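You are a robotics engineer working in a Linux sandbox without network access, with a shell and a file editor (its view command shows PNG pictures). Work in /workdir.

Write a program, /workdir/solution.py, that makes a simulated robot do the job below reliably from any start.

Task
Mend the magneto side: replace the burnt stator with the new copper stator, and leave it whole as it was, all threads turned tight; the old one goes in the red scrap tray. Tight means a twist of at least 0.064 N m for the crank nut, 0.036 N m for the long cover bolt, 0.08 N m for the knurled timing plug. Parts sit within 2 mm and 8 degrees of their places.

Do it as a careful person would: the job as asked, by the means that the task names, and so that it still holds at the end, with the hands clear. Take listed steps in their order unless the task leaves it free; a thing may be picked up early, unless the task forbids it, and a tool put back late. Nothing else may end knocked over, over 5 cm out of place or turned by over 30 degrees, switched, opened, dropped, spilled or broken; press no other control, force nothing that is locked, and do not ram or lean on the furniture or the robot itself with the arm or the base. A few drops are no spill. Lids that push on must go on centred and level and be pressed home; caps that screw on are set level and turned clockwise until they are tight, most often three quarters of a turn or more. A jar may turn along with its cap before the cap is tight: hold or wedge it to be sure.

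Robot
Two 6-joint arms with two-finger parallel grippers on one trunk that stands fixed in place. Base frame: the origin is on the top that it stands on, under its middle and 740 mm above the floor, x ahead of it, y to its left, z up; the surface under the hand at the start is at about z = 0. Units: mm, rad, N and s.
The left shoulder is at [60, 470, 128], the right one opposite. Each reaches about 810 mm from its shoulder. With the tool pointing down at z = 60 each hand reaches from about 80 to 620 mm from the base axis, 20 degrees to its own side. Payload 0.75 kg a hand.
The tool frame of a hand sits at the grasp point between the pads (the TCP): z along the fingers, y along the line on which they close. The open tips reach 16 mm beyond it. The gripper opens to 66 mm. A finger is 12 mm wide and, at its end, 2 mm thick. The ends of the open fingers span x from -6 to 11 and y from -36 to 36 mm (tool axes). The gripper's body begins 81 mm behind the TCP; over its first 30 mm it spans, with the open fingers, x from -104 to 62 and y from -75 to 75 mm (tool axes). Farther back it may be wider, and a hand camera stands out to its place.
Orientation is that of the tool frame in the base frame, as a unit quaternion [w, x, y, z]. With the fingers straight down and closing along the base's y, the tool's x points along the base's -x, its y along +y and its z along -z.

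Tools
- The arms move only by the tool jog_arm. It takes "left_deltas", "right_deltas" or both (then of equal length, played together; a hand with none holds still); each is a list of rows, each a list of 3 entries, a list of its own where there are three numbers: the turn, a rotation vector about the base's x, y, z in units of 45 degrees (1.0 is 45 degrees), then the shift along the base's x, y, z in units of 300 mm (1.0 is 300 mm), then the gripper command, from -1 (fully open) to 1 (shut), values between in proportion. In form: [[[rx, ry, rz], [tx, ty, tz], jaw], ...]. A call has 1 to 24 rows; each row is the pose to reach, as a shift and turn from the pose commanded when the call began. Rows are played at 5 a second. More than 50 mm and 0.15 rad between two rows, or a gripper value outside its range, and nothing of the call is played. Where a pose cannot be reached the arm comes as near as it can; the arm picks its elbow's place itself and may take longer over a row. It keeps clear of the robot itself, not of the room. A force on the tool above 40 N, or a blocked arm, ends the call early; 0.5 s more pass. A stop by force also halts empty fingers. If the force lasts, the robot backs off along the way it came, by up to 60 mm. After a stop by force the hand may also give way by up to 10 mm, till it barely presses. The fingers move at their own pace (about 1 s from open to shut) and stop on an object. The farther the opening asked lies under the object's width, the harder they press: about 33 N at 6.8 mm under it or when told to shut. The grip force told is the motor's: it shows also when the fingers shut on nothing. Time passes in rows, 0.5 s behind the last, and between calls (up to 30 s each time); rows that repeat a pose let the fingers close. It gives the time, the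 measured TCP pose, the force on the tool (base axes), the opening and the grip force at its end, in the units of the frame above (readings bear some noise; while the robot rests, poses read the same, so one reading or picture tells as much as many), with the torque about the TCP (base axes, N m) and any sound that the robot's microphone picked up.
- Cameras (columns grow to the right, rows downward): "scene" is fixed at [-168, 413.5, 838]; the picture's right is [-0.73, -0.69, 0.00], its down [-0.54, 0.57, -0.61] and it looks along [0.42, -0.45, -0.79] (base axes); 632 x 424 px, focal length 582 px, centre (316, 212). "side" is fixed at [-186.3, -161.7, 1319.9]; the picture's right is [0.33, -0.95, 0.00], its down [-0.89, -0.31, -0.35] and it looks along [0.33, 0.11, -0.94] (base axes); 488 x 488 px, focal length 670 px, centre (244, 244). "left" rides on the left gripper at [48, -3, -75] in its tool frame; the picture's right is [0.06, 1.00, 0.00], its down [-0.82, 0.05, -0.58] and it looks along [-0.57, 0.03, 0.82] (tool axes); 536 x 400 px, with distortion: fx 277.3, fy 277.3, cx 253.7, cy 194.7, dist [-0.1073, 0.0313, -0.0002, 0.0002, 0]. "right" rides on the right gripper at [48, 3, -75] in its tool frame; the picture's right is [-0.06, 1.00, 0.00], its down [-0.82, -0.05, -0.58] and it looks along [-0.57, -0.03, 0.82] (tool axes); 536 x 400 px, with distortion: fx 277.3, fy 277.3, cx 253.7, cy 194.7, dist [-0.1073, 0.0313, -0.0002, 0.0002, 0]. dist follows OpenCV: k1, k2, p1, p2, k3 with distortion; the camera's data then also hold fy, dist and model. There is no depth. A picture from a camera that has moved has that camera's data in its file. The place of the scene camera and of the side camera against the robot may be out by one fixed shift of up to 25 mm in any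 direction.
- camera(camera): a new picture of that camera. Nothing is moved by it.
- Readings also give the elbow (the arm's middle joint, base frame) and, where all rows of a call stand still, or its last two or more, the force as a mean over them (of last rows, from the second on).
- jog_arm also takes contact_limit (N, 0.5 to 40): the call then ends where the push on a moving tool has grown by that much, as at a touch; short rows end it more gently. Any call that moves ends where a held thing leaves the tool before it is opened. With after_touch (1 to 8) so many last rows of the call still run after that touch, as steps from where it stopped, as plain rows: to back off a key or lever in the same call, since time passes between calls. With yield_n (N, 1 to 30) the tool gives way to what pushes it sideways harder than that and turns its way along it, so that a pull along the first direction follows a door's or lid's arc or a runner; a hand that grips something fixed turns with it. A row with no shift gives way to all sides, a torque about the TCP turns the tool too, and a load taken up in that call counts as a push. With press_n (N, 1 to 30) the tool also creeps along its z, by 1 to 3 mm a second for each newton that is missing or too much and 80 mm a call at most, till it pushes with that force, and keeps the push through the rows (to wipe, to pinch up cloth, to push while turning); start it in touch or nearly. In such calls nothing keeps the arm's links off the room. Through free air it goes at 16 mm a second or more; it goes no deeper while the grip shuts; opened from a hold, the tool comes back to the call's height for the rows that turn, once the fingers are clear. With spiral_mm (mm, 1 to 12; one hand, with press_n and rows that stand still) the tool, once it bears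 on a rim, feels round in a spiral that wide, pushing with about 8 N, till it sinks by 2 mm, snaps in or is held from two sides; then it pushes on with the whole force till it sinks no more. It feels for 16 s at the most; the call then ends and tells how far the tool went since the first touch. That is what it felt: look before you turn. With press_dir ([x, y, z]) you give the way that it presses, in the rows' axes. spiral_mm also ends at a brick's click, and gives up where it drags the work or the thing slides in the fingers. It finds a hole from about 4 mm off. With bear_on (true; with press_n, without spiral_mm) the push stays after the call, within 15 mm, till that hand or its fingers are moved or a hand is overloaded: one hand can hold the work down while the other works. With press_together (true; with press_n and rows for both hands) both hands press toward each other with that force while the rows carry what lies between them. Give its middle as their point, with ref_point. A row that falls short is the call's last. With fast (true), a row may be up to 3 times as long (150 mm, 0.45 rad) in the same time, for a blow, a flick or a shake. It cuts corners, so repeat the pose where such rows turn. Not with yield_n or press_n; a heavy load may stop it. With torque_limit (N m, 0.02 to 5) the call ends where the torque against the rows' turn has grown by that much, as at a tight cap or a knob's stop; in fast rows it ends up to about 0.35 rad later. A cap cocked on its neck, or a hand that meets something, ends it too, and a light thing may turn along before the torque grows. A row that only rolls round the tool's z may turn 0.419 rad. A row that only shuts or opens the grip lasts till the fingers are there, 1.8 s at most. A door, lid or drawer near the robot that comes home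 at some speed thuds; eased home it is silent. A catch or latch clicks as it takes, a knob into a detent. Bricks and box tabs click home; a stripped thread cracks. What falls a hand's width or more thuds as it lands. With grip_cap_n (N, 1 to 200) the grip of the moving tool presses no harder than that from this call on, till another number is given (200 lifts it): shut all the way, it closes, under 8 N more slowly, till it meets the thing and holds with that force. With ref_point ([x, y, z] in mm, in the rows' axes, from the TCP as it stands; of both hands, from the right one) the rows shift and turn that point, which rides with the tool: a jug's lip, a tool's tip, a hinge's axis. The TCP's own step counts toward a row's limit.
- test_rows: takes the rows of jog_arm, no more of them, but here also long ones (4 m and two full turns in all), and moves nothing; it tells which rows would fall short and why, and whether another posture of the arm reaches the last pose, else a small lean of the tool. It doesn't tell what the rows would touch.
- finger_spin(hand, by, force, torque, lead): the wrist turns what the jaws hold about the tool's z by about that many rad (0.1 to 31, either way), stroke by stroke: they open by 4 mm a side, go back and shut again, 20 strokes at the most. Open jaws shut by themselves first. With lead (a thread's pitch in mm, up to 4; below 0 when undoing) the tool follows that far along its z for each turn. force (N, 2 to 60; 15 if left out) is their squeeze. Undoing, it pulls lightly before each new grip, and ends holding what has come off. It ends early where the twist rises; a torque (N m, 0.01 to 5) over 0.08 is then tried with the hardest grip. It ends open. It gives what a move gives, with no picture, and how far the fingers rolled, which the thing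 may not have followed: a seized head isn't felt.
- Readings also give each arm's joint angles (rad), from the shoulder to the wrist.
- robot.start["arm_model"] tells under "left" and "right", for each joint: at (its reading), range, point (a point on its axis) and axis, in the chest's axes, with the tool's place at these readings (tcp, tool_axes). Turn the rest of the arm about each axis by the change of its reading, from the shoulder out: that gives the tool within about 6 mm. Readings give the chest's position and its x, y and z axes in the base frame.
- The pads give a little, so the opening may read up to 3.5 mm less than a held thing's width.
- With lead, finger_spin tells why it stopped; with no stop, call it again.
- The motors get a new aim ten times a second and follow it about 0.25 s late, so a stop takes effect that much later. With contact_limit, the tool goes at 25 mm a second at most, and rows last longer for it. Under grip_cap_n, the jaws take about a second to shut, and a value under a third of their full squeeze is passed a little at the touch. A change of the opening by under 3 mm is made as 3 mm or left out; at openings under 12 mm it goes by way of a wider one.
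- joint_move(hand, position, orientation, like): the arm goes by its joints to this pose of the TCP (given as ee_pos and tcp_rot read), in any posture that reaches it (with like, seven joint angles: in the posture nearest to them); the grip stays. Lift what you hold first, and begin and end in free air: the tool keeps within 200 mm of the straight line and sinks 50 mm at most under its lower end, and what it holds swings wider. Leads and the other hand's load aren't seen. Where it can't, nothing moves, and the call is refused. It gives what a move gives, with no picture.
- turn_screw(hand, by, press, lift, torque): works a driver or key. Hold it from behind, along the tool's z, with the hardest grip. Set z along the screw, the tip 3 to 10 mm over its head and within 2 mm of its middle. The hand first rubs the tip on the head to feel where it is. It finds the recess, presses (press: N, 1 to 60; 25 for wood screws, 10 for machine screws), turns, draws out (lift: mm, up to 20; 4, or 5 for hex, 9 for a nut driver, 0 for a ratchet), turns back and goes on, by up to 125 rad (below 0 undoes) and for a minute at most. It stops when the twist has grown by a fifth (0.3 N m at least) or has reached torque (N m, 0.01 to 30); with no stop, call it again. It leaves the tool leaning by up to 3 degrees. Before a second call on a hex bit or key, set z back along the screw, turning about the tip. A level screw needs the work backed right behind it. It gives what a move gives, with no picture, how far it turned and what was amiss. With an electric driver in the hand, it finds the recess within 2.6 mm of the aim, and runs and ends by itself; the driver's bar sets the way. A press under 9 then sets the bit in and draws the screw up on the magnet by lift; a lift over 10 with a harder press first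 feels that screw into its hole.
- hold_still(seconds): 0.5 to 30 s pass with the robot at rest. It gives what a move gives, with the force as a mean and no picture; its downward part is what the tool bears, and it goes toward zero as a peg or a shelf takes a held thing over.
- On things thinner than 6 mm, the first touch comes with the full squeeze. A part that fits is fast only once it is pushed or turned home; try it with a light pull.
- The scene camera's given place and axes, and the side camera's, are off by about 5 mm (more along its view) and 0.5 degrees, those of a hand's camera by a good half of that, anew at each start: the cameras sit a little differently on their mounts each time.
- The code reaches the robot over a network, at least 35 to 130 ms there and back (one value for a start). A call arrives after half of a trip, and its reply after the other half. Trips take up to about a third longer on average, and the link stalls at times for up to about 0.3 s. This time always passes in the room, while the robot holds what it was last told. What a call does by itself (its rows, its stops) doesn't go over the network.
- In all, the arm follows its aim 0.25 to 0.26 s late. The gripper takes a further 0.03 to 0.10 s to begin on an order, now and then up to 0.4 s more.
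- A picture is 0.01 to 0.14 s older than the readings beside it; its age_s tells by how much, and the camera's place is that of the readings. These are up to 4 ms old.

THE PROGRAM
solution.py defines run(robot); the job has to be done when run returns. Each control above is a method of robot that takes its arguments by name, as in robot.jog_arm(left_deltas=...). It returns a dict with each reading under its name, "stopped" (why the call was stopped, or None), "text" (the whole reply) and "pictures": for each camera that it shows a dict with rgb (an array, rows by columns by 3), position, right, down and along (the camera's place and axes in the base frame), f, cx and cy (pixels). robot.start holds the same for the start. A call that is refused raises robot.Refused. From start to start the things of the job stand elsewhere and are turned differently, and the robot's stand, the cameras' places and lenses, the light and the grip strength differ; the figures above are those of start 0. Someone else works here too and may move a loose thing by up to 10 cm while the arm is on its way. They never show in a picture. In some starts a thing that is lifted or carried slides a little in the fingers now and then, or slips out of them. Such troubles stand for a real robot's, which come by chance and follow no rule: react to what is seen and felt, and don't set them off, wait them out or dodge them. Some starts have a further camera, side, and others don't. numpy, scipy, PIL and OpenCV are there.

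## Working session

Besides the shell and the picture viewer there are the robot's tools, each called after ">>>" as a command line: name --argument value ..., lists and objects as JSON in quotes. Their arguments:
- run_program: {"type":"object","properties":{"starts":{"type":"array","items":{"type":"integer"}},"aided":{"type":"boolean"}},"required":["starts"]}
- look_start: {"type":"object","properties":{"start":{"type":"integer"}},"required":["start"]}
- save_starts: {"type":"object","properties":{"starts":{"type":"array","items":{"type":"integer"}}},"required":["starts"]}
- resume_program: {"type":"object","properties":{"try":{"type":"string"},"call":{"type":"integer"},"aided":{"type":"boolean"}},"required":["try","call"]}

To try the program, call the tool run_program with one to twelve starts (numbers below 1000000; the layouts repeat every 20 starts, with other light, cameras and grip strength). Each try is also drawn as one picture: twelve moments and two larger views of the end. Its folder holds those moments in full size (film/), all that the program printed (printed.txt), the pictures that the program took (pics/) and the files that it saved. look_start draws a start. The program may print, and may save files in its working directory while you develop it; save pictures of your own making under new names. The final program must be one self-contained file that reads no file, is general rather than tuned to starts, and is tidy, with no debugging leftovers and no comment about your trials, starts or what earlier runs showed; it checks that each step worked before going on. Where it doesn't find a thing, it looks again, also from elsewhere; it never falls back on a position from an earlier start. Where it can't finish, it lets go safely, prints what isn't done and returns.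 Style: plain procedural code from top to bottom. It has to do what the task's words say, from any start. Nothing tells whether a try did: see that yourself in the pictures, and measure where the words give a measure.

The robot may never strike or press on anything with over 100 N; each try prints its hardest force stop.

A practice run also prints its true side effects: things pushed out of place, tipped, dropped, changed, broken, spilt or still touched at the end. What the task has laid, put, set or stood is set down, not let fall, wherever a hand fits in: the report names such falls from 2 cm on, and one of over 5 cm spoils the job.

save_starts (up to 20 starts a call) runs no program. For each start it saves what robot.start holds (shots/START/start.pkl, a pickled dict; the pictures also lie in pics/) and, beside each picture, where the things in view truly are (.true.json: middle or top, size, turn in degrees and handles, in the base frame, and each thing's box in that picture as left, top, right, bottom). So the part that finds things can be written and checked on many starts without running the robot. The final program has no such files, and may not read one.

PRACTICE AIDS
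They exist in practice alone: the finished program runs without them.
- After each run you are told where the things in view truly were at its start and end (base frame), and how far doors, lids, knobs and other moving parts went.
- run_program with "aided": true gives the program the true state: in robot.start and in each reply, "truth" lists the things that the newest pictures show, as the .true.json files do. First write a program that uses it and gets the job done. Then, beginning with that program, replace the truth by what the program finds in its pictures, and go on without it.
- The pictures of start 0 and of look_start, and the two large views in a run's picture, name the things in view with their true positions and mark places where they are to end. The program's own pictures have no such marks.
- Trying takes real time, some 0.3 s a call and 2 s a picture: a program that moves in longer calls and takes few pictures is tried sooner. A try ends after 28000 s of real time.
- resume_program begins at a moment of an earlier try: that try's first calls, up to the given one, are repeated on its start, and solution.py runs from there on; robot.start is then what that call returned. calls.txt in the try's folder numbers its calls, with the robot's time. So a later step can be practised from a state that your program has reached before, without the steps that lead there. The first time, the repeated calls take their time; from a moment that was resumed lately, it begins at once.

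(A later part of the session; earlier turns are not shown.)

```bash
cd /workdir; cat src/50_parts.py
```

```text
# ---------------------------------------------------------------- the parts

def grips(contact, pad, headings, leans=(0,)):
    """Tool poses in a part's frame that put a point of the pads on a point of the part."""
    axes = [spin((degrees - 90) * DEG) @ DOWN @ turn([0, lean * DEG, 0]) for degrees in headings for lean in leans]
    return [Record(R=R, p=np.array(contact) - R @ pad) for R in axes]


def attitudes(tilts, spins=(0,)):
    """Ways in which a fallen part may lie, but for the direction of its tilt."""
    return [turn([tilt * DEG, 0, 0]) @ spin(degrees * DEG) for tilt in tilts for degrees in spins]


def make_part(name, outline, **facts):
    """All that is kept about a part. Its frame has its origin under its middle; R and t give its present pose.

    seat: where it rests, not turned, on the engine. radius, top, tiers, overhang: its bulk. load: its weight in N.
    yaws, falls: how it may stand and how it may lie. least_share: how much of its outline has to be seen.
    mark: the outline of what tells its pose from that half a turn on.
    grips, lean_weight: the ways to take it, and how much a leaning hand counts against one.
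    care: how much a long way counts against a place to park it.
    opening, widths: the opening to come with and those that show a hold. pace: the step in which it is drawn off.
    """
    usual = dict(small=facts['radius'] < 20, tiers=[(facts['radius'], facts['top'])], overhang=0, load=0,
                 care=1.5, least_share=0.6, mark=None, lean_weight=150, pace=12, R=np.eye(3), t=facts['seat'],
                 mounted=True, placed=False, fallen=False, grip=None, failed=[])
    return Record(name=name, outline=outline, **{**usual, **facts})


def make_parts():
    """The loose bolts hang out below the cover. They and the nut leave a thread's mouth only under a slow pull."""
    any_way, sixths = range(0, 360, 15), range(30, 360, 60)
    stator = dict(seat=58.5 * UP, radius=40, top=15, load=1, yaws=np.arange(0, 120, 5) * DEG,
                  falls=attitudes((10, 24), range(0, 60, 10)), least_share=0.45, mark=lugs_outline,
                  grips=[grip for lug in (60, 180, 300)
                         for grip in grips(polar(2.7, lug, 9), (3, 0, 11.5), (lug, lug + 180), (-10, -5, 0, 5, 10))],
                  lean_weight=20, opening=66, widths=(53, 60))
    return Record(
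        cover=make_part('cover', cover_outline, seat=60 * UP, radius=90, top=79, overhang=10, load=4, care=0.5,
                        yaws=[0.0], falls=attitudes((6, 14, 22)), mark=loose_heads_outline,
                        grips=grips(75 * UP, (2, 0, 10), any_way), opening=46, widths=(26, 31.5), pace=0.6),
        nut=make_part('crank nut', nut_outline, seat=104.2 * UP, radius=11, top=11,
                      yaws=np.arange(0, 60, 10) * DEG, falls=attitudes((10, 97), (0, 30)) + attitudes([172]),
                      grips=grips(7 * UP, (2, 0, 11.5), sixths, (-12, 0, 12)), opening=32, widths=(15, 19.5), pace=0.6),
        washer=make_part('washer', washer_outline, seat=94 * UP, radius=13, top=3,
                         yaws=[0.0], falls=attitudes((5, 27)), least_share=0.45,
                         grips=[grip for lean in (-27, -10, 0, 10, 27)
                                for grip in grips(1.5 * UP, (3 - lean / 9, 0, 15), any_way, [lean])],
                         lean_weight=30, opening=36, widths=(20.5, 25)),
        flywheel=make_part('flywheel', flywheel_outline, seat=56 * UP, radius=50, top=38, tiers=[(50, 21), (14, 38)],
                           load=3, care=1, yaws=np.arange(0, 360, 10) * DEG, falls=attitudes((8, 20, 34, 50)),
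                           grips=grips(33 * UP, (3, 0, 12), sixths, (-12, 0, 12)), opening=44, widths=(26.5, 31)),
        burnt=make_part('burnt stator', stator_outline, **stator),
        copper=make_part('copper stator', stator_outline, mounted=False, **stator))


def poles(degrees):
    """Points on the windings of these poles of a stator, spread so that no glint covers them all."""
    return np.array([spin(bearing * DEG) @ [x, y, 12] for x in (27, 32) for y in (-4, 0, 4) for bearing in degrees])


COPPER_PATCHES = [(poles((30, 150, 210, 270, 330)), COPPER, 6), (poles((90,)), COPPER, -1),
                  (circle(8, 0, 6), BENCH, 1), (circle(48, 6, 12), BENCH, 1)]
RIB_POINTS = np.array([[[way * x, y * np.sqrt(59 ** 2 - x ** 2), 56.5] for y in np.linspace(-1, 1, 41)]
                       for way in (-1, 1) for x in np.r_[31:40:0.25, 45:54:0.25]])


def along_ribs(shot, R, t, within, step):
    """The cover's axes, turned by up to so many degrees until they run along the ribs on its top."""
    def sharpness(axes):
        a, b = (project(shot, (RIB_POINTS + [x, 0, 0]) @ axes.T + t) for x in (-0.25, 0.25))
        slope = sample(shot.channels[..., 0], b) - sample(shot.channels[..., 0], a)
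        return (np.mean(np.clip(slope, -0.03, 0.03) * (sample(shot.clear, a) > 0.99), 1) ** 2).sum()

    return max((R @ spin(degrees * DEG) for degrees in np.arange(-within, within, step)), key=sharpness)


def coppery(shot, R, t):
    """How much a stator at this pose looks like the new one, which has copper on all poles but a white one."""
    copper, white = (sample(shot.materials[..., COPPER], project(shot, points @ R.T + t)).mean()
                     for points, _, _ in COPPER_PATCHES[:2])
    return copper - white / 2


def fit_outline(shot, part, R, t, spread, ranges=(6, 4, 3, 2, 2)):
    """Where a part has fallen, it may as well be brighter as darker than what lies round it."""
    def outline(eye):
        *shape, contrast = part.outline(eye)
        return *shape, contrast * (not part.fallen)

    return fit(shot, outline, R, t, spread, ranges)


def fit_part(shot, part, R, t, spread, ranges=(6, 4, 3, 2, 2)):
    """The part's pose near a guess, and whether the picture bears it out."""
    found = fit_outline(shot, part, R, t, spread, ranges)
    if part.name == 'cover':
        found.R = along_ribs(shot, turn(np.cross(R[:, 2], found.R[:, 2])) @ R, found.t, 4, 0.1)
    found.good = found.share > part.least_share and found.whole > 0.35
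    return found


def leeway(part, shift):
    """The spread for fitting a loose part: one that stands on the bench has a known height and no tilt."""
    if part.fallen:
        return [shift, shift, 1.5 if part.small else shift] + [0.02 * shift] * 3
    return [shift, shift, 0.4 * shift, 1e-3, 1e-3, 0.025 * shift]


def examine(shot, part, guess):
    """Fit a part where the search has put it, and settle which way round it lies."""
    spread = leeway(part, 5)
    found = fit_outline(shot, part, guess.R, guess.t, spread)
    R, t = turn(np.cross(guess.R[:, 2], found.R[:, 2])) @ guess.R, found.t
    if part.name == 'cover':
        R = along_ribs(shot, R, t, 90, 1)
    elif not part.small:
        R = max((found.R @ spin(yaw) for yaw in part.yaws),
                key=lambda R: fit_outline(shot, part, R, t, spread, (3, 2)).count)
    if part.mark:
        R = max(R, R @ spin(np.pi), key=lambda R: search(shot, edge_patches(part.mark, R), t, 3, 1, [0])[0].score)
    found = fit_part(shot, part, R, t, spread)
    found.good = found.whole > 0.55 and found.share > (0.75 if part.small and not part.fallen else 0.6)
    if 'stator' in part.name:
        thirds = [found.R @ spin(degrees * DEG) for degrees in (0, 120, 240)]
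        found.R = max(thirds, key=lambda R: coppery(shot, R, found.t))
        found.good &= (coppery(shot, found.R, found.t) > 0.4) == (part.name == 'copper stator')
    return found


def other_parts(part):
    return [other for other in vars(world.parts).values() if other is not part]


def could_lie(part, t, level):
    """Whether something bears a part at this level there, and no other part is known to stand in its place."""
    if level > 10:
        borne = beyond_case(t) < 25 if level > 40 else span(t - world.tray) < 90
        taken = (span(t) < 40 and level < 60) or any(span(t[:2] - at) < 13 for at in (COIL, *DOWELS))
        return borne and not (part.small and taken)
    return beyond_case(t) > 0 and all(span(t - other.t) > min(other.radius, 75)
                                      for other in other_parts(part) if other.placed)


def beside_case(shot, part, t):
    """The picture without the case, if this may hide some of a small part at the level of t."""
    return without(shot, CASE_RIM[:, :3] + 50 * UP) if part.small and t[2] < 10 else shot


def spot_part(shot, part, places, fallen):
    """The best fit of a part on these level areas (middle, radius), standing or fallen in any way; or None."""
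    guesses, part.fallen = [], fallen
    for middle, radius in places:
        view = beside_case(shot, part, middle)
        for R in part.falls if fallen else [np.eye(3)]:
            step, yaws = (3, np.arange(0, 360, 15) * DEG) if fallen else (2, part.yaws)
            for guess in search(view, edge_patches(part.outline, R), middle + hang(part, R) * UP, radius,
                                1.25 if part.small else step, yaws, 2):
                guess.R, guess.view = guess.R @ R, view
                if guess.score > 0.3 and could_lie(part, guess.t, middle[2]):
                    guesses.append(guess)
    guesses.sort(key=lambda guess: -guess.score)
    fits = [examine(guess.view, part, guess) for guess in guesses[:10 if fallen else 3]]
    for found in sorted(fits, key=lambda found: -found.whole)[:2]: note(' guess', part.name, found.t, round(heading(found.R[:, 0]) / DEG, 1), 't', round(np.arccos(min(1, found.R[2, 2])) / DEG), round(found.share, 2), round(found.whole, 2), found.count, found.good)
    return max((found for found in fits if found.good), key=lambda found: found.whole, default=None)


def take_overviews():
    """Pictures along the ways of the nut and the washer, which are too plain to be told by shape if they fall."""
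    targets = (60 * UP, world.parts.nut.spot, world.parts.washer.spot)
    return [look_at(world.arm, target, 300, angle, CRANK) for target in targets for angle in (-1.5, 1.5)]


def changes(part):
    """The places where new overviews differ most from the first ones, other than by the work done since."""
    grid = level_grid(part.spot / 2, 160, 2, 0)
    grid[..., 2] = np.where(span(grid.T).T < 50, 82.5, np.where(beyond_case(grid) < 0, 50.5, 0))
    known = [np.vstack([circle(other.radius + 15, z, 12, other.spot) for z in (0, other.top)])
             for other in other_parts(part)] + [np.vstack([circle(16, z, 12) for z in (92, 112)])]
    change = np.zeros(grid.shape[:2], np.float32)
    for old, new in zip(world.overviews, take_overviews()):
        (before, then), (after, now) = ([sample(layer, project(shot, grid)) for layer in (shot.channels, shot.clear)]
                                        for shot in (old, without(new, *known)))
        unexplained = after - np.clip(after, cv2.erode(before, None), cv2.dilate(before, None))
        difference = np.minimum(np.linalg.norm(unexplained, axis=2), 0.1) * cv2.erode(then * now, None, iterations=3)
        change = np.maximum(change, cv2.GaussianBlur(difference, (0, 0), 3))
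    change *= ramp(off_way(grid, part.spot), 240, 40) * ramp(on_map(world.headroom, grid), 30, 60)
    for _ in range(4):
        i, j = np.unravel_index(change.argmax(), change.shape)
        note(' change', grid[i, j], round(float(change[i, j]), 3), true(part.name))
        if change[i, j] > 0.01:
            yield grid[i, j]
        cv2.circle(change, (int(j), int(i)), 14, 0, -1)


def sightings(arm, part):
    """What one look after another shows of a loose part: where it was last, where it may have fallen, round about."""
    last, distance = part.t * FLAT, 240 if part.small else 270
    views = [(last, distance, 0), (last, distance + 60, 1.8), (last, distance + 60, -1.8)]
    views += [(last + offset, distance + 60, 0) for offset in circle(170, 0, 6)]
    for count, (target, distance, angle) in enumerate(views):
        shot = look_at(arm, target + 60 * UP * (beyond_case(target) < 30), distance, angle, part.spot)
        places = [(target, 260), (world.tray + 4 * UP, 50)]
        yield spot_part(shot, part, places, False)
        if not part.small:
            places += [(np.array([0, -40, z]), 140) for z in (50.5, 66)] + [(world.tray + 18 * UP, 70)]
            yield spot_part(shot, part, places, True)
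        elif count == 2:
            leads = ((place, 14) for place in changes(part)) if world.parts.flywheel.mounted else [(50.5 * UP, 62)]
            for place, radius in leads:
                for angle in (0, 1.8, -1.8):
                    yield spot_part(look_at(arm, place, 200, angle, part.spot), part, [(place, radius)], True)


def find(arm, part):
    """Look for a loose part and keep its pose. Whether it was found."""
    jaws(arm, 66)
    for found in sightings(arm, part):
        if found:
            part.R, part.t = found.R, found.t
            note('found', part.name, part.t, round(heading(part.R[:, 0]) / DEG, 1), 't', round(np.arccos(min(1, found.R[2, 2])) / DEG), true(part.name))
            return True
    part.fallen = False
    return False


def is_seated(arm, part):
    """Whether a picture from where the hand stands shows the part in its place on the engine."""
    found = fit_part(shoot(arm), part, np.eye(3), part.seat, [2, 2, 2, 0.02, 0.02, 0.05])
    note(' lies', part.name, found.t - part.seat, turn_vector(found.R) / DEG, round(found.share, 2), round(found.whole, 2), true(part.name))
    miss = found.t - part.seat
    return found.good and span(miss) < 3.5 and abs(miss[2]) < 2.2 and np.linalg.norm(turn_vector(found.R)) < 5.5 * DEG


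# ---------------------------------------------------------------- picking up and setting down

# How far the hand can lean either way about its closing line with the fingertips on the bench, in degrees.
FULL_LEANS = (-45, 32)


def tool_at(grip, R, t, height=0.0):
    """The tool pose that goes with this grip when the part has this pose, raised by a height."""
    return t + R @ grip.p + height * UP, R @ grip.R


def awkwardness(arm, part, p, R):
    """How badly a tool pose suits the wrist's range, the arm's reach and the surroundings."""
    try:
        *_, pitch, rolled = readings_for(arm, p, R)
    except Stuck:
        return 100
    wrist = 0.05 * rolled ** 2 + 20 * ramp(abs(rolled), 2.6, 3.0) + 20 * ramp(abs(pitch - 1.25), 0.8, 1.0)
    elbow = 6 * ramp(stretch(arm, p + 50 * UP, R), 555, 605)
    return wrist + elbow + crowding(p, R, part) + 10 * (not clears_pole(p, R))


def choose_grip(arm, part, places):
    """The grip that is least awkward at all these places, leans least and is unlike those that have just failed."""
    def cost(grip):
        failures = sum(ramp(np.linalg.norm(turn_vector(R.T @ part.R @ grip.R)), 0.7, 0) for R in part.failed)
        return (sum(awkwardness(arm, part, *tool_at(grip, *place)) for place in places)
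                + lean_weight * (1 + grip.R[2, 2]) + 3 * np.tanh(failures))

    lean_weight = (3 if part.fallen else part.lean_weight) / (1 + len(part.failed) ** 2)
    return min(righting_grips(part) if tumbled(part) else part.grips, key=cost)


def tumbled(part):
    return part.name == 'crank nut' and part.R[2, 2] < 0.7


def righting_grips(nut):
    """Grips on the flange of a tumbled nut. They lean, if there is room, against the turn that will right it."""
    hinges = np.arange(0, 360, 30) if nut.R[2, 2] < -0.85 else np.array([heading(nut.R[:, 2]) / DEG - 90])
    return [Record(R=nut.R.T @ grip.R, p=grip.p @ nut.R) for turned, lean in zip((0, 180), FULL_LEANS)
            for grip in grips(3 * nut.R[:, 2], (3, 0, 10), hinges + turned, (0, lean / 2, lean))]


def shut_on(arm, part, grip):
    """Shut the fingers. Whether the opening then shows that they hold the part."""
    jaws(arm, 0, grip_cap_n=200)
    note('shut', part.name, arm.width, pose(arm)[0], true(part.name))
    if not part.widths[0] < arm.width < part.widths[1] + 3 * tumbled(part):
        return False
    arm.held, arm.load, part.grip, part.placed, part.failed = part, part.load, grip, False, []
    return True


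def release(arm, width):
    """Take the load off the arm and open the fingers. The part's place is kept for the next look."""
    part, arm.held, arm.load = arm.held, None, 0.0
    if part:
        p, R = pose(arm)
        axes = R @ part.grip.R.T
        part.R, part.t, part.fallen = spin(heading(axes[:, 0])), p - axes @ part.grip.p, False
        swing(arm, arm.q)
    jaws(arm, width)


def grip_mounted(arm, part, goal):
    """Grip a part in its place on the engine. A wrong opening tells whether the fingers were too high or low."""
    part.R, part.t, height = np.eye(3), part.seat, 0.0
    grip = choose_grip(arm, part, [(part.R, part.t), goal])
    for attempt in range(5):
        if attempt % 2 == 0:
            jaws(arm, 66)
            travel(arm, *tool_at(grip, part.R, part.t, 45))
            sight_engine(arm)
        jaws(arm, part.opening)
        go(arm, *tool_at(grip, part.R, part.t, 15), within=1.0, height_within=2.0)
        go(arm, *tool_at(grip, part.R, part.t, height), height_within=0.7)
        if shut_on(arm, part, grip):
            return
        height += 0.9 if arm.width > part.widths[0] else -0.9
        jaws(arm, part.opening)
    rise(arm, 40)
    part.mounted = False


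def grip_loose(arm, part, goal):
    """Grip a part that has been found, looking again on the way in, in case it has been moved."""
    def before(distance):
        p, R = tool_at(grip, part.R, part.t)
        return p - distance * R[:, 2], R

    grip = choose_grip(arm, part, [(part.R, part.t)] + [goal] * (not part.fallen))
    note(' grip', np.round(part.R @ grip.R[:, 2], 2), round(heading(part.R @ grip.R[:, 1]) / DEG), round(awkwardness(arm, part, *before(0)), 1))
    if part.fallen and awkwardness(arm, part, *before(0)) > 9:
        raise Stuck(f'the {part.name} has fallen where the hand cannot get at it')
    travel(arm, *before(50))
    for distance in (50, 15):
        shot = beside_case(shoot(arm), part, part.t)
        found = fit_part(shot, part, part.R, part.t, leeway(part, 3), (8, 5, 3, 2, 2))
        note(' again', found.t - part.t, round(heading(found.R[:, 0]) / DEG, 1), 't', round(np.arccos(min(1, found.R[2, 2])) / DEG), round(found.share, 2), round(found.whole, 2))
        if not found.good:
            break
        part.R, part.t = found.R, found.t
        if distance == 50:
            jaws(arm, part.opening)
            if not go(arm, *before(15), within=1.0, height_within=2.0):
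                break
    else:
        if tumbled(part) or (part.name == 'washer' and span(part.t) > 5):
            there = go(arm, *before(4), height_within=1.5) and lower(arm, *before(0), 4) < 5
            press(arm, arm.q, 4)
        else:
            there = go(arm, *before(0), height_within=0.8)
        if there and shut_on(arm, part, grip):
            return
        jaws(arm, part.opening)
    part.failed.append(part.R @ grip.R)
    glide(arm, *before(50))


def check_hold(arm, supported):
    """Measure in a picture how the part sits in the fingers. Gives how far its rim has moved since the last time."""
    part, (p, R), shot = arm.held, pose(arm), shoot(arm)
    shot.R, shot.t = R.T @ shot.R, (shot.t - p) @ R
    axes, middle = part.grip.R.T, -part.grip.p @ part.grip.R
    tilt = 1e-3 if supported or part.small else 0.04
    spread = [2, 1.5, 0.2 if supported else 1.5, tilt / 4, tilt, 1e-3 if part.name in ('cover', 'washer') else 0.04]
    found = fit_part(shot, part, axes, middle, spread, (8, 6, 4, 3, 2, 2))
    change = np.linalg.norm(found.t - middle) + part.radius * np.linalg.norm(turn_vector(found.R @ axes.T))
    note(' hold', part.name, found.t - middle, turn_vector(found.R @ axes.T) / DEG, round(found.share, 2), round(found.whole, 2), true(part.name))
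    if found.share < part.least_share:
        return np.inf
    part.grip = Record(R=found.R.T, p=-found.t @ found.R)
    return change


def lift_off(arm):
    """Draw the held part straight up until it is clear of the crank."""
    part, (p, R) = arm.held, pose(arm)
    clear = clear_height(part, R)
    for z in (p[2] + 16, p[2] + 30, clear, clear):
        height = pose(arm)[0][2]
        if height < clear - 3:
            glide(arm, p * FLAT + min(z, clear) * UP, R, part.pace if height < p[2] + 13 else 12)
    note('lifted', part.name, pose(arm)[0], true(part.name))
    if pose(arm)[0][2] < clear - 8:
        raise Stuck(f'the {part.name} does not come off')
    part.mounted = False


def draw_back(arm):
    """Move back along the fingers, which also frees a part that lies under the edge of the case."""
    p, R = pose(arm)
    glide(arm, p - 45 * R[:, 2], R, 15)


def set_down(arm, place, R=np.eye(3)):
    """Lower the held part until the bench bears it, and let go."""
    part = arm.held
    travel(arm, *tool_at(part.grip, R, place, 14))
    height = lower(arm, *tool_at(part.grip, R, place), 14)
    note('down', part.name, round(height, 1), true(part.name))
    if height > 12:
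        rise(arm, 20)
        raise Stuck(f'the {part.name} meets something where it is to be set down')
    release(arm, part.opening)
    part.placed = True
    rise(arm, 30)


def turn_over(arm, nut):
    """Set a tumbled nut down turned as far toward upright as the hand can lean."""
    axes = max((DOWN @ turn([0, lean * DEG, 0]) @ nut.grip.R.T for lean in FULL_LEANS), key=lambda R: R[2, 2])
    place = nut.spot + hang(nut, axes) * UP
    set_down(arm, place, min((spin(degrees * DEG) @ axes for degrees in range(0, 360, 15)),
                             key=lambda R: awkwardness(arm, nut, *tool_at(nut.grip, R, place))))


def pick_up(arm, part, goal):
    """One try at gripping a part, wherever it is. False if it is out of sight or reach."""
    if part.mounted:
        grip_mounted(arm, part, goal)
        return True
    if not find(arm, part):
        return False
    if part.small and world.parts.flywheel.mounted and span(part.t) < 67 and part.t[2] < 75:
        return False
    if part.name == 'cover' and np.linalg.norm(part.t - part.seat) < 3:
        # It has dropped back, and its bolts may have caught in their threads.
        undo_bolts(BOLT.length - 1)
        part.mounted = True
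        return True
    grip_loose(arm, part, goal)
    if arm.held:
        check_hold(arm, not part.fallen)
    return True


def dig_out(part, put_back):
    """Get at a small part that may have fallen into the gap round the flywheel."""
    parts, part.t, part.placed = world.parts, CRANK, False
    above = [(each, put_on) for each, put_on in ((parts.washer, refit_washer), (parts.flywheel, refit_flywheel))
             if each.mounted]
    for each, _ in above:
        put_aside(each)
    put_aside(part)
    for _, put_on in reversed(above if put_back else []):
        put_on()


def handle(arm, part, goal, deliver):
    """Pick a part up and deliver it to a goal (R, t). If it is missed or slips out, look for it and begin again."""
    to_crank, felt_for = span(goal[1]) < 20, False
    for _ in range(12):
        try:
            if arm.held or pick_up(arm, part, goal):
                if not arm.held:
                    continue
                if span(part.t) < 20:
                    lift_off(arm)
                else:
                    draw_back(arm)
                if tumbled(part):
                    turn_over(arm, part)
                elif to_crank and (part.t[2] > 10 or part.R[2, 2] < 0.99):
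                    # Only a part that stood on the bench is held truly enough to go over the crank.
                    set_down(arm, part.spot)
                else:
                    return deliver()
            elif span(part.t) < 20 and not part.small and not felt_for:
                part.mounted = felt_for = True
            elif part.small and world.parts.flywheel.mounted:
                dig_out(part, to_crank)
            else:
                raise Stuck(f'the {part.name} was not found')
        except Lost as trouble:
            note('LOST', trouble, pose(arm)[0], true(part.name))
            print(f'Trying again, because {trouble}.')
            release(arm, 66)
            # A small part on the crank is hard to see, but easy to feel.
            part.mounted = part.small and span(part.t) < 80
            rise(arm, 20)
    raise Stuck(f'the {part.name} could not be moved')


def put_aside(part):
    if not part.placed:
        handle(world.arm, part, (np.eye(3), part.spot), lambda: set_down(world.arm, part.spot))


def thread_on(arm, part, guided, rest, slack, axes=np.eye(3)):
    """Lower the held part over the crank, from the height at which it is guided to that at which it is let go."""
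    travel(arm, *tool_at(part.grip, axes, part.seat, 118 + part.overhang - part.seat[2]))
    for attempt, offset in enumerate([np.zeros(3)] * 2 + list(circle(1.2, 0, 4))):
        if not part.small and check_hold(arm, False) > (5 if part.name == 'cover' else 9):
            break
        turned = spin((0, 0, 3, -3, 6, -6)[attempt] * DEG * (part.name == 'flywheel')) @ axes
        go(arm, *tool_at(part.grip, turned, part.seat + offset, guided + 8), within=1.2, height_within=3.0)
        go(arm, *tool_at(part.grip, turned, part.seat + offset, guided), within=0.6,
           height_within=2.5 if rest < guided else 1.5)
        note(' over', part.name, pose(arm)[0], true(part.name))
        p, R = tool_at(part.grip, turned, part.seat + offset, rest)
        height = lower(arm, p, R, 10) if rest < guided else pose(arm)[0][2] - p[2]
        note(' rests', part.name, round(height, 1), pose(arm)[0], true(part.name))
        if height < slack:
            return
        glide(arm, *tool_at(part.grip, axes, part.seat, guided + 8), part.pace)
    lift_off(arm)
    set_down(arm, part.spot)
    raise Lost(f'the {part.name} does not go into its place as it is held')
```

```bash
cd /workdir; cat src/60_job.py; cat src/55_threads.py
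```

```text
# ---------------------------------------------------------------- the job

TRAY_PATCHES = [(square(50, 8), RED, 1), (square(50, 8), BENCH, -1), (square(72, 20), RED, -1),
                (square(72, 20), BENCH, 1), *edge_patches(lambda eye: visible([square(62, 22)], eye))]


def spot_tray(shot, near, radius, step):
    """The likeliest place of the scrap tray in a picture, leaving out what a held stator hides."""
    if shot.arm.held:
        shot = without(shot, circle(44, -8, 16) + pose(shot.arm)[0])
    return search(shot, TRAY_PATCHES, near * FLAT, radius, step, np.arange(0, 90, 5) * DEG)[0]


def look_round(shots):
    """Add pictures of the bench to these until they show the tray and the new stator. Gives the places of both."""
    yaws = np.arange(0, 360, 10) * DEG
    for radius in (240, 300, 360):
        for arm in world.arms:
            for degrees in (70, 35, -30, 0):
                overlook(arm, degrees, radius)
                shots.append(shoot(arm, True))
        map_bench(shots)
        tray = max((spot_tray(shot, shot.t, 280, 4) for shot in shots), key=lambda guess: guess.score)
        copper = max((search(shot, COPPER_PATCHES, shot.t * FLAT, 280, 4, yaws)[0] for shot in shots),
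                     key=lambda guess: guess.score)
        note('tray', tray.t, tray.score, 'copper', copper.t, copper.score, true('red tray'), true('copper'))
        if tray.score > 0.4 and copper.score > 0.25:
            return tray.t, copper.t
    raise Stuck('the scrap tray or the copper stator was not found')


def survey(robot):
    """Calibrate the arms, map the bench, find the tray and the new stator and choose places for the parts."""
    begin(robot)
    find_engine(robot.start)
    for arm in world.arms:
        overlook(arm, 0)
    shots, parts = [], world.parts
    for arm in world.arms:
        shots += calibrate(arm)
        overlook(arm, 0)
    tray, copper = look_round(shots)
    world.tray = parts.burnt.spot = tray
    parts.copper.t = parts.copper.spot = copper
    parts.copper.placed = True
    world.room = np.minimum(world.room, around(tray) - 75)
    empty = np.where(around(copper) < 90, np.minimum(FROM_ENGINE, world.headroom), world.room)
    world.room = np.minimum(world.room, around(copper) - 45)
    choose_spots([parts.washer, parts.nut, parts.flywheel, parts.cover], [tray, copper])
    world.room = np.float32(empty)


def bolts_in_turn():
    """The bolts, with those first that the other arm than the one for the crank has to turn."""
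    return sorted(BOLTS, key=lambda bolt: nearest_arm(bolt) is world.arm)


def undo_bolts(undone=0.0):
    """The loose bolts stay in their sleeves in the cover."""
    for bolt in bolts_in_turn():
        arm = nearest_arm(bolt)
        unscrew(arm, BOLT, bolt, undone)
        rise(arm, -7)
        leave_head(arm, BOLT)


def take_off_cover():
    """The cover is carried by its timing plug."""
    put_aside(world.parts.cover)
    world.outline = open_engine_outline
    jaws(world.arm, 66)
    world.overviews = take_overviews()


def take_off_nut():
    arm, nut = world.arm, world.parts.nut
    unscrew(arm, NUT, CRANK)
    shut_on(arm, nut, choose_grip(arm, nut, [(np.eye(3), nut.spot)]))
    nut.mounted = False
    put_aside(nut)


def find_tray(arm):
    """Look for the tray anew, since it may have been moved."""
    for angle in (0, 2, -2):
        tray = spot_tray(look_at(arm, world.tray, 300, angle, CRANK), world.tray, 200, 2)
        note('tray', tray.t, tray.score, true('red tray'))
        if tray.score > (0.3 if arm.held else 0.5):
            world.tray = world.parts.burnt.spot = tray.t
            return
    raise Stuck('the scrap tray was not found')


def scrap_burnt_stator():
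    """Pull the burnt stator off, set it down in the tray and see that it lies there."""
    arm, stator = nearest_arm(world.tray), world.parts.burnt

    def deliver():
        for _ in range(3):
            travel(arm, *tool_at(stator.grip, np.eye(3), world.tray, 32))
            tray = spot_tray(shoot(arm), world.tray, 130, 2)
            note('tray', tray.t, tray.score, true('red tray'))
            if tray.score > 0.15 and span(tray.t - world.tray) < 22:
                break
            find_tray(arm)
        set_down(arm, world.tray + 4 * UP)
        rise(arm, 20)
        if not spot_part(shoot(arm), stator, [(world.tray + 4 * UP, 22)], False):
            raise Lost('the burnt stator does not lie in the tray')

    jaws(arm, 66)
    find_tray(arm)
    handle(arm, stator, (np.eye(3), world.tray), deliver)


def fit_copper_stator():
    """Set the copper stator on its place and press ever harder until it is heard to snap home."""
    stator = world.parts.copper
    arm = nearest_arm(stator.t)

    def deliver():
        world.snapped = False
        thread_on(arm, stator, 19, 1, 3)
        q = arm.q
        for newtons in (8, 12, 15, 18, 21, 24):
            if not world.snapped:
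                press(arm, q, newtons)
                note(' press', newtons, pose(arm)[0], DEV.last[arm.name + '_force'], true('copper'))
        if not world.snapped:
            raise Stuck('the copper stator does not snap home')
        let_go_in_place(arm, stator)

    grip = choose_grip(arm, stator, [(np.eye(3), stator.seat)])
    jaws(arm, 66)
    travel(arm, *tool_at(grip, np.eye(3), stator.seat, 55))
    sight_engine(arm)
    handle(arm, stator, (np.eye(3), stator.seat), deliver)


def let_go_in_place(arm, part):
    """Let go of a part on the engine and see that it sits in its place."""
    release(arm, part.opening)
    rise(arm, 45)
    jaws(arm, 66)
    if not is_seated(arm, part):
        raise Lost(f'the {part.name} does not sit in its place')
    part.R, part.t, part.mounted = np.eye(3), part.seat, True


def refit_flywheel():
    arm, flywheel = world.arm, world.parts.flywheel

    def deliver():
        thread_on(arm, flywheel, 33, 0, 3)
        let_go_in_place(arm, flywheel)

    handle(arm, flywheel, (np.eye(3), flywheel.seat), deliver)


def refit_washer():
    """The washer may catch on the thread, down which it slides once it is let go. A pinch shows it in place."""
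    arm, washer = world.arm, world.parts.washer

    def deliver():
        thread_on(arm, washer, 18, 0, 14)
        release(arm, washer.opening)
        for height in (0.5, 1.3, -0.3, 2.1):
            go(arm, *tool_at(washer.grip, np.eye(3), washer.seat, height), height_within=0.7)
            jaws(arm, 0)
            note(' pinch', arm.width, pose(arm)[0], true('washer'))
            there = washer.widths[0] < arm.width < washer.widths[1]
            jaws(arm, washer.opening)
            if there:
                washer.t, washer.mounted = washer.seat, True
                return rise(arm, 40)
        raise Lost('the washer is not on the crank')

    handle(arm, washer, (np.eye(3), washer.seat), deliver)


def refit_nut():
    """Set the nut on its thread with the wrist at the start of a stroke, and do it up."""
    arm, nut = world.arm, world.parts.nut

    def deliver():
        axes = upright(arm, CRANK, stroke_ends(arm, CRANK)[1]) @ nut.grip.R.T
        thread_on(arm, nut, 8.8, 0, 4.8, spin(heading(axes[:, 0])))
        release(arm, 24)

    handle(arm, nut, (np.eye(3), nut.seat), deliver)
    tighten(arm, NUT, CRANK)


def refit_cover():
    """The cover slides down its dowels by itself: held fast, it would fight its bolts as they enter their threads."""
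    arm, cover = world.arm, world.parts.cover

    def deliver():
        thread_on(arm, cover, 12.5, 12.5, 3)
        jaws(arm, cover.opening)
        let_go_in_place(arm, cover)

    handle(arm, cover, (np.eye(3), cover.seat), deliver)
    world.outline = closed_engine_outline


def tighten_bolts():
    for bolt in bolts_in_turn():
        come_over(nearest_arm(bolt), bolt + BOLT.z * UP)
        tighten(nearest_arm(bolt), BOLT, bolt)


def tighten_plug():
    come_over(world.arm, PLUG.z * UP)
    tighten(world.arm, PLUG, CRANK)


def stand_clear():
    """Set down what is still held, open the fingers and take both hands away."""
    for arm in world.arms:
        if arm.held and span(pose(arm)[0]) > 20:
            p, R = tool_at(arm.held.grip, np.eye(3), arm.held.spot)
            travel(arm, p + 25 * UP, R)
            lower(arm, p, R, 14)
        release(arm, max(arm.width, 40))
        if pose(arm)[0][2] < 180:
            rise(arm, 40)
        park(arm)


def run(robot):
    world.parts = parts = make_parts()
    steps = [('survey the bench', lambda: survey(robot)),
             ('undo the cover bolts', undo_bolts),
             ('take off the cover', take_off_cover),
             ('take off the crank nut', take_off_nut),
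             ('take off the washer', lambda: put_aside(parts.washer)),
             ('take off the flywheel', lambda: put_aside(parts.flywheel)),
             ('put the burnt stator in the scrap tray', scrap_burnt_stator),
             ('fit the copper stator', fit_copper_stator),
             ('refit the flywheel', refit_flywheel),
             ('refit the washer', refit_washer),
             ('refit and tighten the crank nut', refit_nut),
             ('refit the cover', refit_cover),
             ('tighten the cover bolts', tighten_bolts),
             ('tighten the timing plug', tighten_plug)]
    done = 0
    try:
        for name, step in steps:
            note('==', name)
            step()
            done += 1
        print('The stator is replaced and the engine is whole again.')
    except Exception as trouble:
        note('STUCK', trouble, traceback.format_exc())
        print(f'Stopped because {trouble}. Not done:', '; '.join(name for name, _ in steps[done:]))
    try:
        if done:
            stand_clear()
    except (Stuck, Lost, robot.Refused) as trouble:
        print(f'The hands are not clear, because {trouble}.')
# ---------------------------------------------------------------- threads

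# For each kind: the TCP's height when it is tight, the pitch and the length of the thread, the opening
# to come with, the widths that the fingers may then show, their squeeze in N and the twist to reach in N m.
BOLT = Record(name='cover bolt', z=135, pitch=1.0, length=6.5, opening=20, widths=(8, 12), squeeze=22, twist=0.14)
NUT = Record(name='crank nut', z=116.2, pitch=1.25, length=7.2, opening=32, widths=(15, 19.5), squeeze=30, twist=0.19)
PLUG = Record(name='timing plug', z=145, pitch=0.0, length=0.0, opening=44, widths=(26, 31.5), squeeze=200, twist=0.2)
WRIST_STIFFNESS = 10.0


def stroke_ends(arm, p):
    """The angles of the last joint at the clockwise and anticlockwise end of a stroke that clears the pole."""
    ends = []
    for way in (-arm.side, arm.side):
        angles = way * np.linspace(0, ROLL_END, 28)
        ends.append(angles[np.cumprod([clears_pole(p, upright(arm, p, angle)) for angle in angles]).sum() - 1])
    return ends


def come_over(arm, p):
    """Come above a head with open fingers and check the calibration there."""
    jaws(arm, 66)
    travel(arm, p + 45 * UP, leaning(arm, p + 45 * UP, upright(arm, p)))
    sight_engine(arm)


def take_head(arm, kind, p, angle, squeeze):
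    """Roll back to the start of a stroke and shut the middle of the pads on a head."""
    R = upright(arm, p, angle)
    for _ in range(4):
        if arm.width < kind.widths[0]:
            rise(arm, 25)
        jaws(arm, kind.opening)
        roll(arm, angle)
        at = p - 2 * R[:, 0]
        if pose(arm)[0][2] > p[2] + 15:
            go(arm, at + 14 * UP, R, within=1.5, height_within=2.5)
            glide(arm, at, R)
        settle(arm, at, R, 1.0, 1.3)
        jaws(arm, 0, grip_cap_n=squeeze)
        if kind.widths[0] < arm.width < kind.widths[1]:
            return
        note('MISS', kind.name, arm.width, pose(arm)[0], at)
        p = p + (1 if arm.width > kind.widths[0] else -1) * UP
        leave_head(arm, kind)
        come_over(arm, p)
    raise Stuck(f'the fingers do not find the {kind.name}')


def leave_head(arm, kind):
    if arm.width > kind.widths[0]:
        jaws(arm, kind.opening)
    rise(arm, 35)
    roll(arm, 0)


def unscrew(arm, kind, middle, undone=0.0):
    """Undo a thread, out by so much already, until a light pull shows that it is free. Ends holding the head."""
    low = middle + kind.z * UP
    tight_end, loose_end = stroke_ends(arm, low)
    come_over(arm, low)
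    for _ in range(24):
        take_head(arm, kind, low + min(undone, kind.length) * UP, tight_end, 200)
        roll(arm, loose_end)
        if arm.width < kind.widths[0]:
            continue
        undone += kind.pitch * abs(arm.q[5] - tight_end) / (2 * np.pi)
        if undone > kind.length + 0.5 * kind.pitch:
            z = pose(arm)[0][2]
            rise(arm, 8)
            note('pull', kind.name, round(undone, 1), round(pose(arm)[0][2] - z, 1), arm.width, true(kind.name))
            if pose(arm)[0][2] > z + 4.5 and kind.widths[0] < arm.width:
                return
            swing(arm, arm.q)
    raise Stuck(f'the {kind.name} does not come free')


def wring(arm, kind):
    """Turn on in small steps until the wrist's lag shows the wanted twist. Whether it got there."""
    for _ in range(10):
        roll(arm, arm.aim[5] - arm.side * 0.01)
        twist = arm.side * (arm.q[5] - arm.aim[5]) * WRIST_STIFFNESS
        note(' twist', round(twist, 2), DEV.last[arm.name + '_moment'][2], arm.width, arm.q[5] / DEG)
        if not kind.widths[0] < arm.width < kind.widths[1]:
            break
        if twist > kind.twist:
            roll(arm, arm.q[5])
            return True
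    return False


def tighten(arm, kind, middle):
    """Do a thread up stroke by stroke until it has run in and takes the wanted twist."""
    low = middle + kind.z * UP
    tight_end, loose_end = stroke_ends(arm, low)
    left = kind.length
    for _ in range(20):
        take_head(arm, kind, low + max(left, 0) * UP, loose_end if kind.length else 0, kind.squeeze)
        begun = arm.q[5]
        stopped = not kind.length or roll(arm, tight_end, 0.4 if left > 1.7 else 0.15, torque_limit=0.08)['stopped']
        left -= kind.pitch * abs(arm.q[5] - begun) / (2 * np.pi)
        if stopped and arm.width > kind.widths[0] and wring(arm, kind):
            note('tight', kind.name, 'left', round(left, 1), true(kind.name))
            leave_head(arm, kind)
            if left > 2:
                raise Stuck(f'the {kind.name} jams before it has run in')
            return
    raise Stuck(f'the {kind.name} does not get tight')
```

```bash
cd /workdir; ls runs | tail -30; for r in runs/07[56]_start*; do grep -H "guess flywheel\|guess cover\|guess burnt\|guess copper" $r/log.txt | awk '{ for(i=1;i<=NF;i++) if ($i=="t" && $(i+1)>3) {print; break} }' | grep True | head -4; done | cut -c1-170 | head -50
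```

```text
069_start2004
070_start506
071_start506
072_start506
073_start506
074_start506
075_start511
075_start512
075_start513
075_start514
075_start515
075_start516
075_start517
075_start518
075_start519
075_start520
075_start521
075_start522
076_start523
076_start524
076_start525
076_start526
076_start527
076_start528
076_start529
076_start530
076_start531
076_start532
076_start533
076_start534
runs/075_start519/log.txt:[426 720]  guess flywheel [-15.14  11.15  73.7 ] 14.2 t 30 0.92 0.87 152 True
runs/075_start519/log.txt:[426 720]  guess flywheel [-15.55  11.17  73.21] 13.5 t 29 0.92 0.87 151 True
runs/076_start529/log.txt:[561 959]  guess flywheel [ 11.64  -2.55 101.56] -93.8 t 59 0.62 0.62 97 True
runs/076_start529/log.txt:[571 982]  guess flywheel [-17.97  11.91  70.16] -99.2 t 16 0.6 0.6 101 True
runs/076_start529/log.txt:[581 1005]  guess flywheel [-23.78  13.1   93.27] 60.4 t 35 0.64 0.64 104 True
runs/076_start529/log.txt:[581 1005]  guess flywheel [21.67  3.38 72.54] -95.8 t 39 0.61 0.61 105 True
```

```bash
cd /workdir; for r in runs/0[3-7]*_start*; do [ -f $r/log.txt ] && grep -H "found flywheel\|found cover\|found burnt\|found copper" -B2 $r/log.txt | awk '/found/ { for(i=1;i<=NF;i++) if ($i=="t" && $(i+1)>3) {print prev2; print; break} } {prev2=prev; prev=$0}' ; done | cut -c6-200 | head -70
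```

```text
041_start200/log.txt-[696 1060]  guess flywheel 0.41 [-22.8   21.03  75.97] -6.3 t 18 0.66 0.66 114 True
041_start200/log.txt:[696 1060] found flywheel [-18.54  21.06  75.9 ] 4.0 t 22 T[-23, 27, 94] y0 t21
041_start202/log.txt-[1350 2192]  guess copper stator 0.45 [ -48.12 -123.36   51.47] -7.3 t 19 0.69 0.69 150 True
041_start202/log.txt:[1350 2192] found copper stator [ -47.57 -126.76   53.69] 171.8 t 7 T[-49, -127, 61] y-8 t7
041_start202/log.txt-[1511 2466]  guess copper stator 0.52 [-6.38  5.26 67.52] 17.3 t 23 0.82 0.82 178 True
041_start202/log.txt:[1511 2466] found copper stator [-6.39  5.26 67.41] 17.4 t 22 T[-8, 3, 74] y20 t21
041_start202/log.txt-[1554 2534]  guess copper stator 0.54 [-6.32  5.02 66.67] 18.3 t 20 0.81 0.81 176 True
041_start202/log.txt:[1554 2534] found copper stator [-6.32  5.01 66.61] 18.3 t 20 T[-8, 3, 74] y20 t21
043_start202/log.txt-[326 570]  guess cover [ 59.58 189.09  17.6 ] -59.1 t 13 0.94 0.9 63 True
043_start202/log.txt:[326 570] found cover [ 59.58 189.09  17.6 ] -59.1 t 13 T[71, 189, 50] y-59 t13
044_start200/log.txt-[303 537]  guess cover [-53.58 129.03  34.57] -41.4 t 23 0.95 0.92 55 True
044_start200/log.txt:[303 537] found cover [-53.58 129.03  34.57] -41.4 t 23 T[-57, 147, 64] y-43 t23
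047_start301/log.txt-[537 889]  guess flywheel [-11.29  14.85  74.42] -1.0 t 31 0.89 0.89 150 True
047_start301/log.txt:[537 889] found flywheel [-11.29  14.85  74.42] -1.0 t 31 T[-17, 23, 91] y-9 t30
074_start506/log.txt-[702 1126]  guess cover [-1.09  9.22 66.94] -0.9 t 6 0.9 0.86 72 True
074_start506/log.txt:[702 1126] found cover [-1.09  9.22 66.94] -0.9 t 6 T[-1, 15, 100] y-1 t7
075_start519/log.txt-[426 720]  guess flywheel [-15.14  11.15  73.7 ] 14.2 t 30 0.92 0.87 152 True
075_start519/log.txt:[426 720] found flywheel [-15.14  11.15  73.7 ] 14.2 t 30 T[-21, 19, 92] y8 t30
076_start529/log.txt-[561 959]  guess flywheel [ 11.64  -2.55 101.56] -93.8 t 59 0.62 0.62 97 True
076_start529/log.txt:[561 959] found flywheel [ 11.64  -2.55 101.56] -93.8 t 59 
076_start529/log.txt-[571 982]  guess flywheel [-17.97  11.91  70.16] -99.2 t 16 0.6 0.6 101 True
076_start529/log.txt:[571 982] found flywheel [-17.97  11.91  70.16] -99.2 t 16 
076_start529/log.txt-[581 1005]  guess flywheel [-23.78  13.1   93.27] 60.4 t 35 0.64 0.64 104 True
076_start529/log.txt:[581 1005] found flywheel [-23.78  13.1   93.27] 60.4 t 35 T[-191, 141, 11] y51 t82
076_start529/log.txt-[594 1041]  guess flywheel [-15.68   2.25  67.58] 78.0 t 24 0.61 0.61 107 True
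076_start529/log.txt:[594 1041] found flywheel [-15.68   2.25  67.58] 78.0 t 24 T[-191, 141, 11] y51 t82
076_start529/log.txt-[606 1072]  guess flywheel [-11.61  17.7   93.82] 33.2 t 47 0.65 0.65 106 True
076_start529/log.txt:[606 1072] found flywheel [-11.61  17.7   93.82] 33.2 t 47 T[-191, 141, 11] y51 t82
076_start529/log.txt-[614 1087]  guess flywheel [ -5.41   9.78 111.67] 66.5 t 54 0.63 0.63 102 True
076_start529/log.txt:[614 1087] found flywheel [ -5.41   9.78 111.67] 66.5 t 54 
076_start529/log.txt-[624 1113]  guess flywheel [-7.24 17.45 90.  ] 21.8 t 44 0.65 0.65 107 True
076_start529/log.txt:[624 1113] found flywheel [-7.24 17.45 90.  ] 21.8 t 44 T[-191, 141, 11] y51 t82
076_start529/log.txt-[634 1136]  guess flywheel [-15.77  10.64  59.37] 74.4 t 7 0.61 0.61 103 True
076_start529/log.txt:[634 1136] found flywheel [-15.77  10.64  59.37] 74.4 t 7 
076_start529/log.txt-[644 1157]  guess flywheel [-18.37  -3.82  94.28] 92.2 t 55 0.62 0.62 97 True
076_start529/log.txt:[644 1157] found flywheel [-18.37  -3.82  94.28] 92.2 t 55 
076_start529/log.txt-[654 1180]  guess flywheel [-4.95 16.35 48.32] -71.8 t 13 0.6 0.6 104 True
076_start529/log.txt:[654 1180] found flywheel [-4.95 16.35 48.32] -71.8 t 13 T[-191, 141, 11] y51 t82
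076_start529/log.txt-[662 1195]  guess flywheel [-8.44 -8.7  50.36] 160.0 t 7 0.61 0.61 104 True
076_start529/log.txt:[662 1195] found flywheel [-8.44 -8.7  50.36] 160.0 t 7 
```

```bash
cd /workdir; for r in runs/0[3-7]*_start*; do [ -f $r/log.txt ] && grep -H "LOST" $r/log.txt ; done | cut -c6-210 | grep -i "flywheel" | head -50
```

```text
034_start3/log.txt:[348 610] LOST the flywheel left the fingers [  84.54 -490.06   62.13] T[77, -531, 19] y35 t0
035_start101/log.txt:[428 686] LOST the flywheel left the fingers [-147.37  159.46  147.35] T[-137, 172, 19] y1 t0
036_start113/log.txt:[401 657] LOST the flywheel left the fingers [ -0.95  -3.22 136.89] T[0, 0, 75] y-2 t0
039_start216/log.txt:[477 803] LOST the flywheel left the fingers [-212.94  176.98  130.25] T[-224, 180, 19] y0 t0
040_start203/log.txt:[665 1136] LOST the flywheel left the fingers [-194.09  -87.81  166.66] T[-123, -67, 50] y-4 t51
040_start207/log.txt:[604 1028] LOST the flywheel left the fingers [  51.33 -152.38  167.78] T[13, -97, 91] y1 t18
040_start210/log.txt:[620 1011] LOST the flywheel left the fingers [-70.84 -72.29 168.92] T[4, -27, 92] y-20 t31
040_start215/log.txt:[778 1294] LOST the flywheel left the fingers [-119.81   63.31  165.4 ] T[-367, 105, -721] y-84 t180
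040_start219/log.txt:[767 1194] LOST the flywheel left the fingers [-157.99  135.19  166.23] T[-245, 231, -5] y114 t61
041_start200/log.txt:[688 1048] LOST the flywheel left the fingers [-89.8   36.93 170.19] T[-23, 27, 94] y0 t21
041_start200/log.txt:[715 1087] LOST the flywheel left the fingers [-182.81   74.29   63.59] T[-180, 80, 19] y39 t0
041_start200/log.txt:[760 1142] LOST the flywheel left the fingers [-182.17   76.85  168.39] T[-1088, 207, -721] y-100 t0
041_start202/log.txt:[1113 1841] LOST the flywheel left the fingers [-39.5   30.85 167.16] T[0, 0, 85] y3 t4
041_start202/log.txt:[1188 1948] LOST the flywheel left the fingers [-33.56  33.03 168.83] T[0, 0, 75] y-3 t0
041_start202/log.txt:[1242 2026] LOST the flywheel left the fingers [-240.73  157.33  167.39] T[-165, 146, 21] y28 t2
041_start202/log.txt:[1613 2633] LOST the flywheel left the fingers [-101.27   99.86  168.8 ] T[-157, 141, 19] y-49 t180
041_start203/log.txt:[672 1068] LOST the flywheel left the fingers [  2.91   4.51 121.33] T[0, 0, 75] y-4 t0
041_start203/log.txt:[895 1491] LOST the flywheel left the fingers [-110.38  -48.03  169.66] 
042_start200/log.txt:[1334 1958] LOST the flywheel left the fingers [-84.69 146.86 167.15] T[-69, 279, 19] y118 t0
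042_start200/log.txt:[1386 2035] LOST the flywheel left the fingers [-69.54 117.7  168.56] T[-129, 238, 19] y-120 t180
042_start202/log.txt:[1285 2012] LOST the flywheel left the fingers [-177.5   136.19  168.2 ] T[-118, 120, 19] y29 t0
042_start202/log.txt:[1339 2081] LOST the flywheel left the fingers [-118.6   116.47  167.9 ] T[-263, 59, 19] y-172 t0
042_start203/log.txt:[823 1370] LOST the flywheel left the fingers [-223.86  -93.61  141.38] T[-217, -101, 19] y-11 t0
042_start203/log.txt:[870 1427] LOST the flywheel left the fingers [-194.4   -83.34  168.28] T[-262, -69, 19] y11 t180
042_start205/log.txt:[706 1141] LOST the flywheel left the fingers [-176.59  144.59  167.27] T[-127, 108, 19] y7 t0
042_start205/log.txt:[752 1197] LOST the flywheel left the fingers [-176.69  143.38  167.2 ] T[-129, 106, 19] y7 t0
042_start207/log.txt:[1266 2143] LOST the flywheel left the fingers [ 102.8  -444.74  166.18] T[177, -469, 19] y-75 t180
047_start301/log.txt:[531 883] LOST the flywheel left the fingers [  0.98  -1.71 168.04] T[-17, 23, 91] y-9 t30
047_start304/log.txt:[521 842] LOST the flywheel does not go into its place as it is held [ 85.02 356.4   76.77] T[82, 361, 19] y11 t0
047_start306/log.txt:[476 798] LOST the flywheel left the fingers [ -21.81 -253.04  129.4 ] T[-25, -256, 19] y-1 t0
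050_start1009/log.txt:[422 721] LOST the flywheel left the fingers [  2.19  -5.68 137.06] T[0, 0, 75] y8 t0
075_start517/log.txt:[378 685] LOST the flywheel left the fingers [ -0.25   4.8  136.47] T[0, 0, 75] y7 t0
075_start518/log.txt:[429 774] LOST the flywheel left the fingers [ 186.28 -257.12   63.89] T[171, -248, 19] y0 t0
075_start519/log.txt:[394 679] LOST the flywheel left the fingers [  2.26  -3.41 125.02] T[0, 0, 75] y9 t0
075_start519/log.txt:[420 713] LOST the flywheel left the fingers [-77.72  68.95 166.14] T[-21, 19, 92] y8 t30
075_start519/log.txt:[566 952] LOST the flywheel left the fingers [-159.09  143.57  167.14] T[-178, 159, 19] y1 t0
076_start529/log.txt:[555 950] LOST the flywheel left the fingers [  4.36  -1.95 164.65] T[-175, 213, 7] y170 t166
```

```bash
cd /workdir; awk -F'[][ ]+' '$2>=535 && $2<=560' runs/076_start529/log.txt | cut -c1-200; sed -n '548,558p' runs/076_start529/calls.txt | cut -c1-260
```

```text
[538 927]  guess flywheel [270.74 299.76   1.28] 7.2 t 0 0.91 0.91 157 True
[538 927] found flywheel [270.74 299.76   1.28] 7.2 t 0 T[271, 300, 19] y7 t0
[538 927]  grip [-0. -0. -1.] 97 0.0
[541 931]  again [0.35 0.24 0.14] 7.2 t 0 0.92 0.91
[544 934]  again [0.14 0.35 0.22] 7.4 t 0 0.82 0.71
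[549 940] shut flywheel 27.2 [274.21 300.81  46.87] T[271, 300, 19] y7 t0
[550 940]  hold flywheel [-0.05 -0.07  0.02] [0.   0.01 0.16] 0.78 0.56 T[271, 300, 19] y7 t0
[554 950] STOP stopped in row 9 (left hand): the held thing left the tool; the commanded pose is now the measured one
[555 950] LOST the flywheel left the fingers [  4.36  -1.95 164.65] T[-175, 213, 7] y170 t166
548 939.4 s jog_arm
549 940.4 s jog_arm
550 940.5 s camera
551 942.4 s jog_arm
552 944.0 s jog_arm
553 946.6 s jog_arm
554 949.6 s jog_arm
555 950.4 s joint_move
556 951.2 s joint_move
557 953.2 s jog_arm
558 954.7 s jog_arm
```

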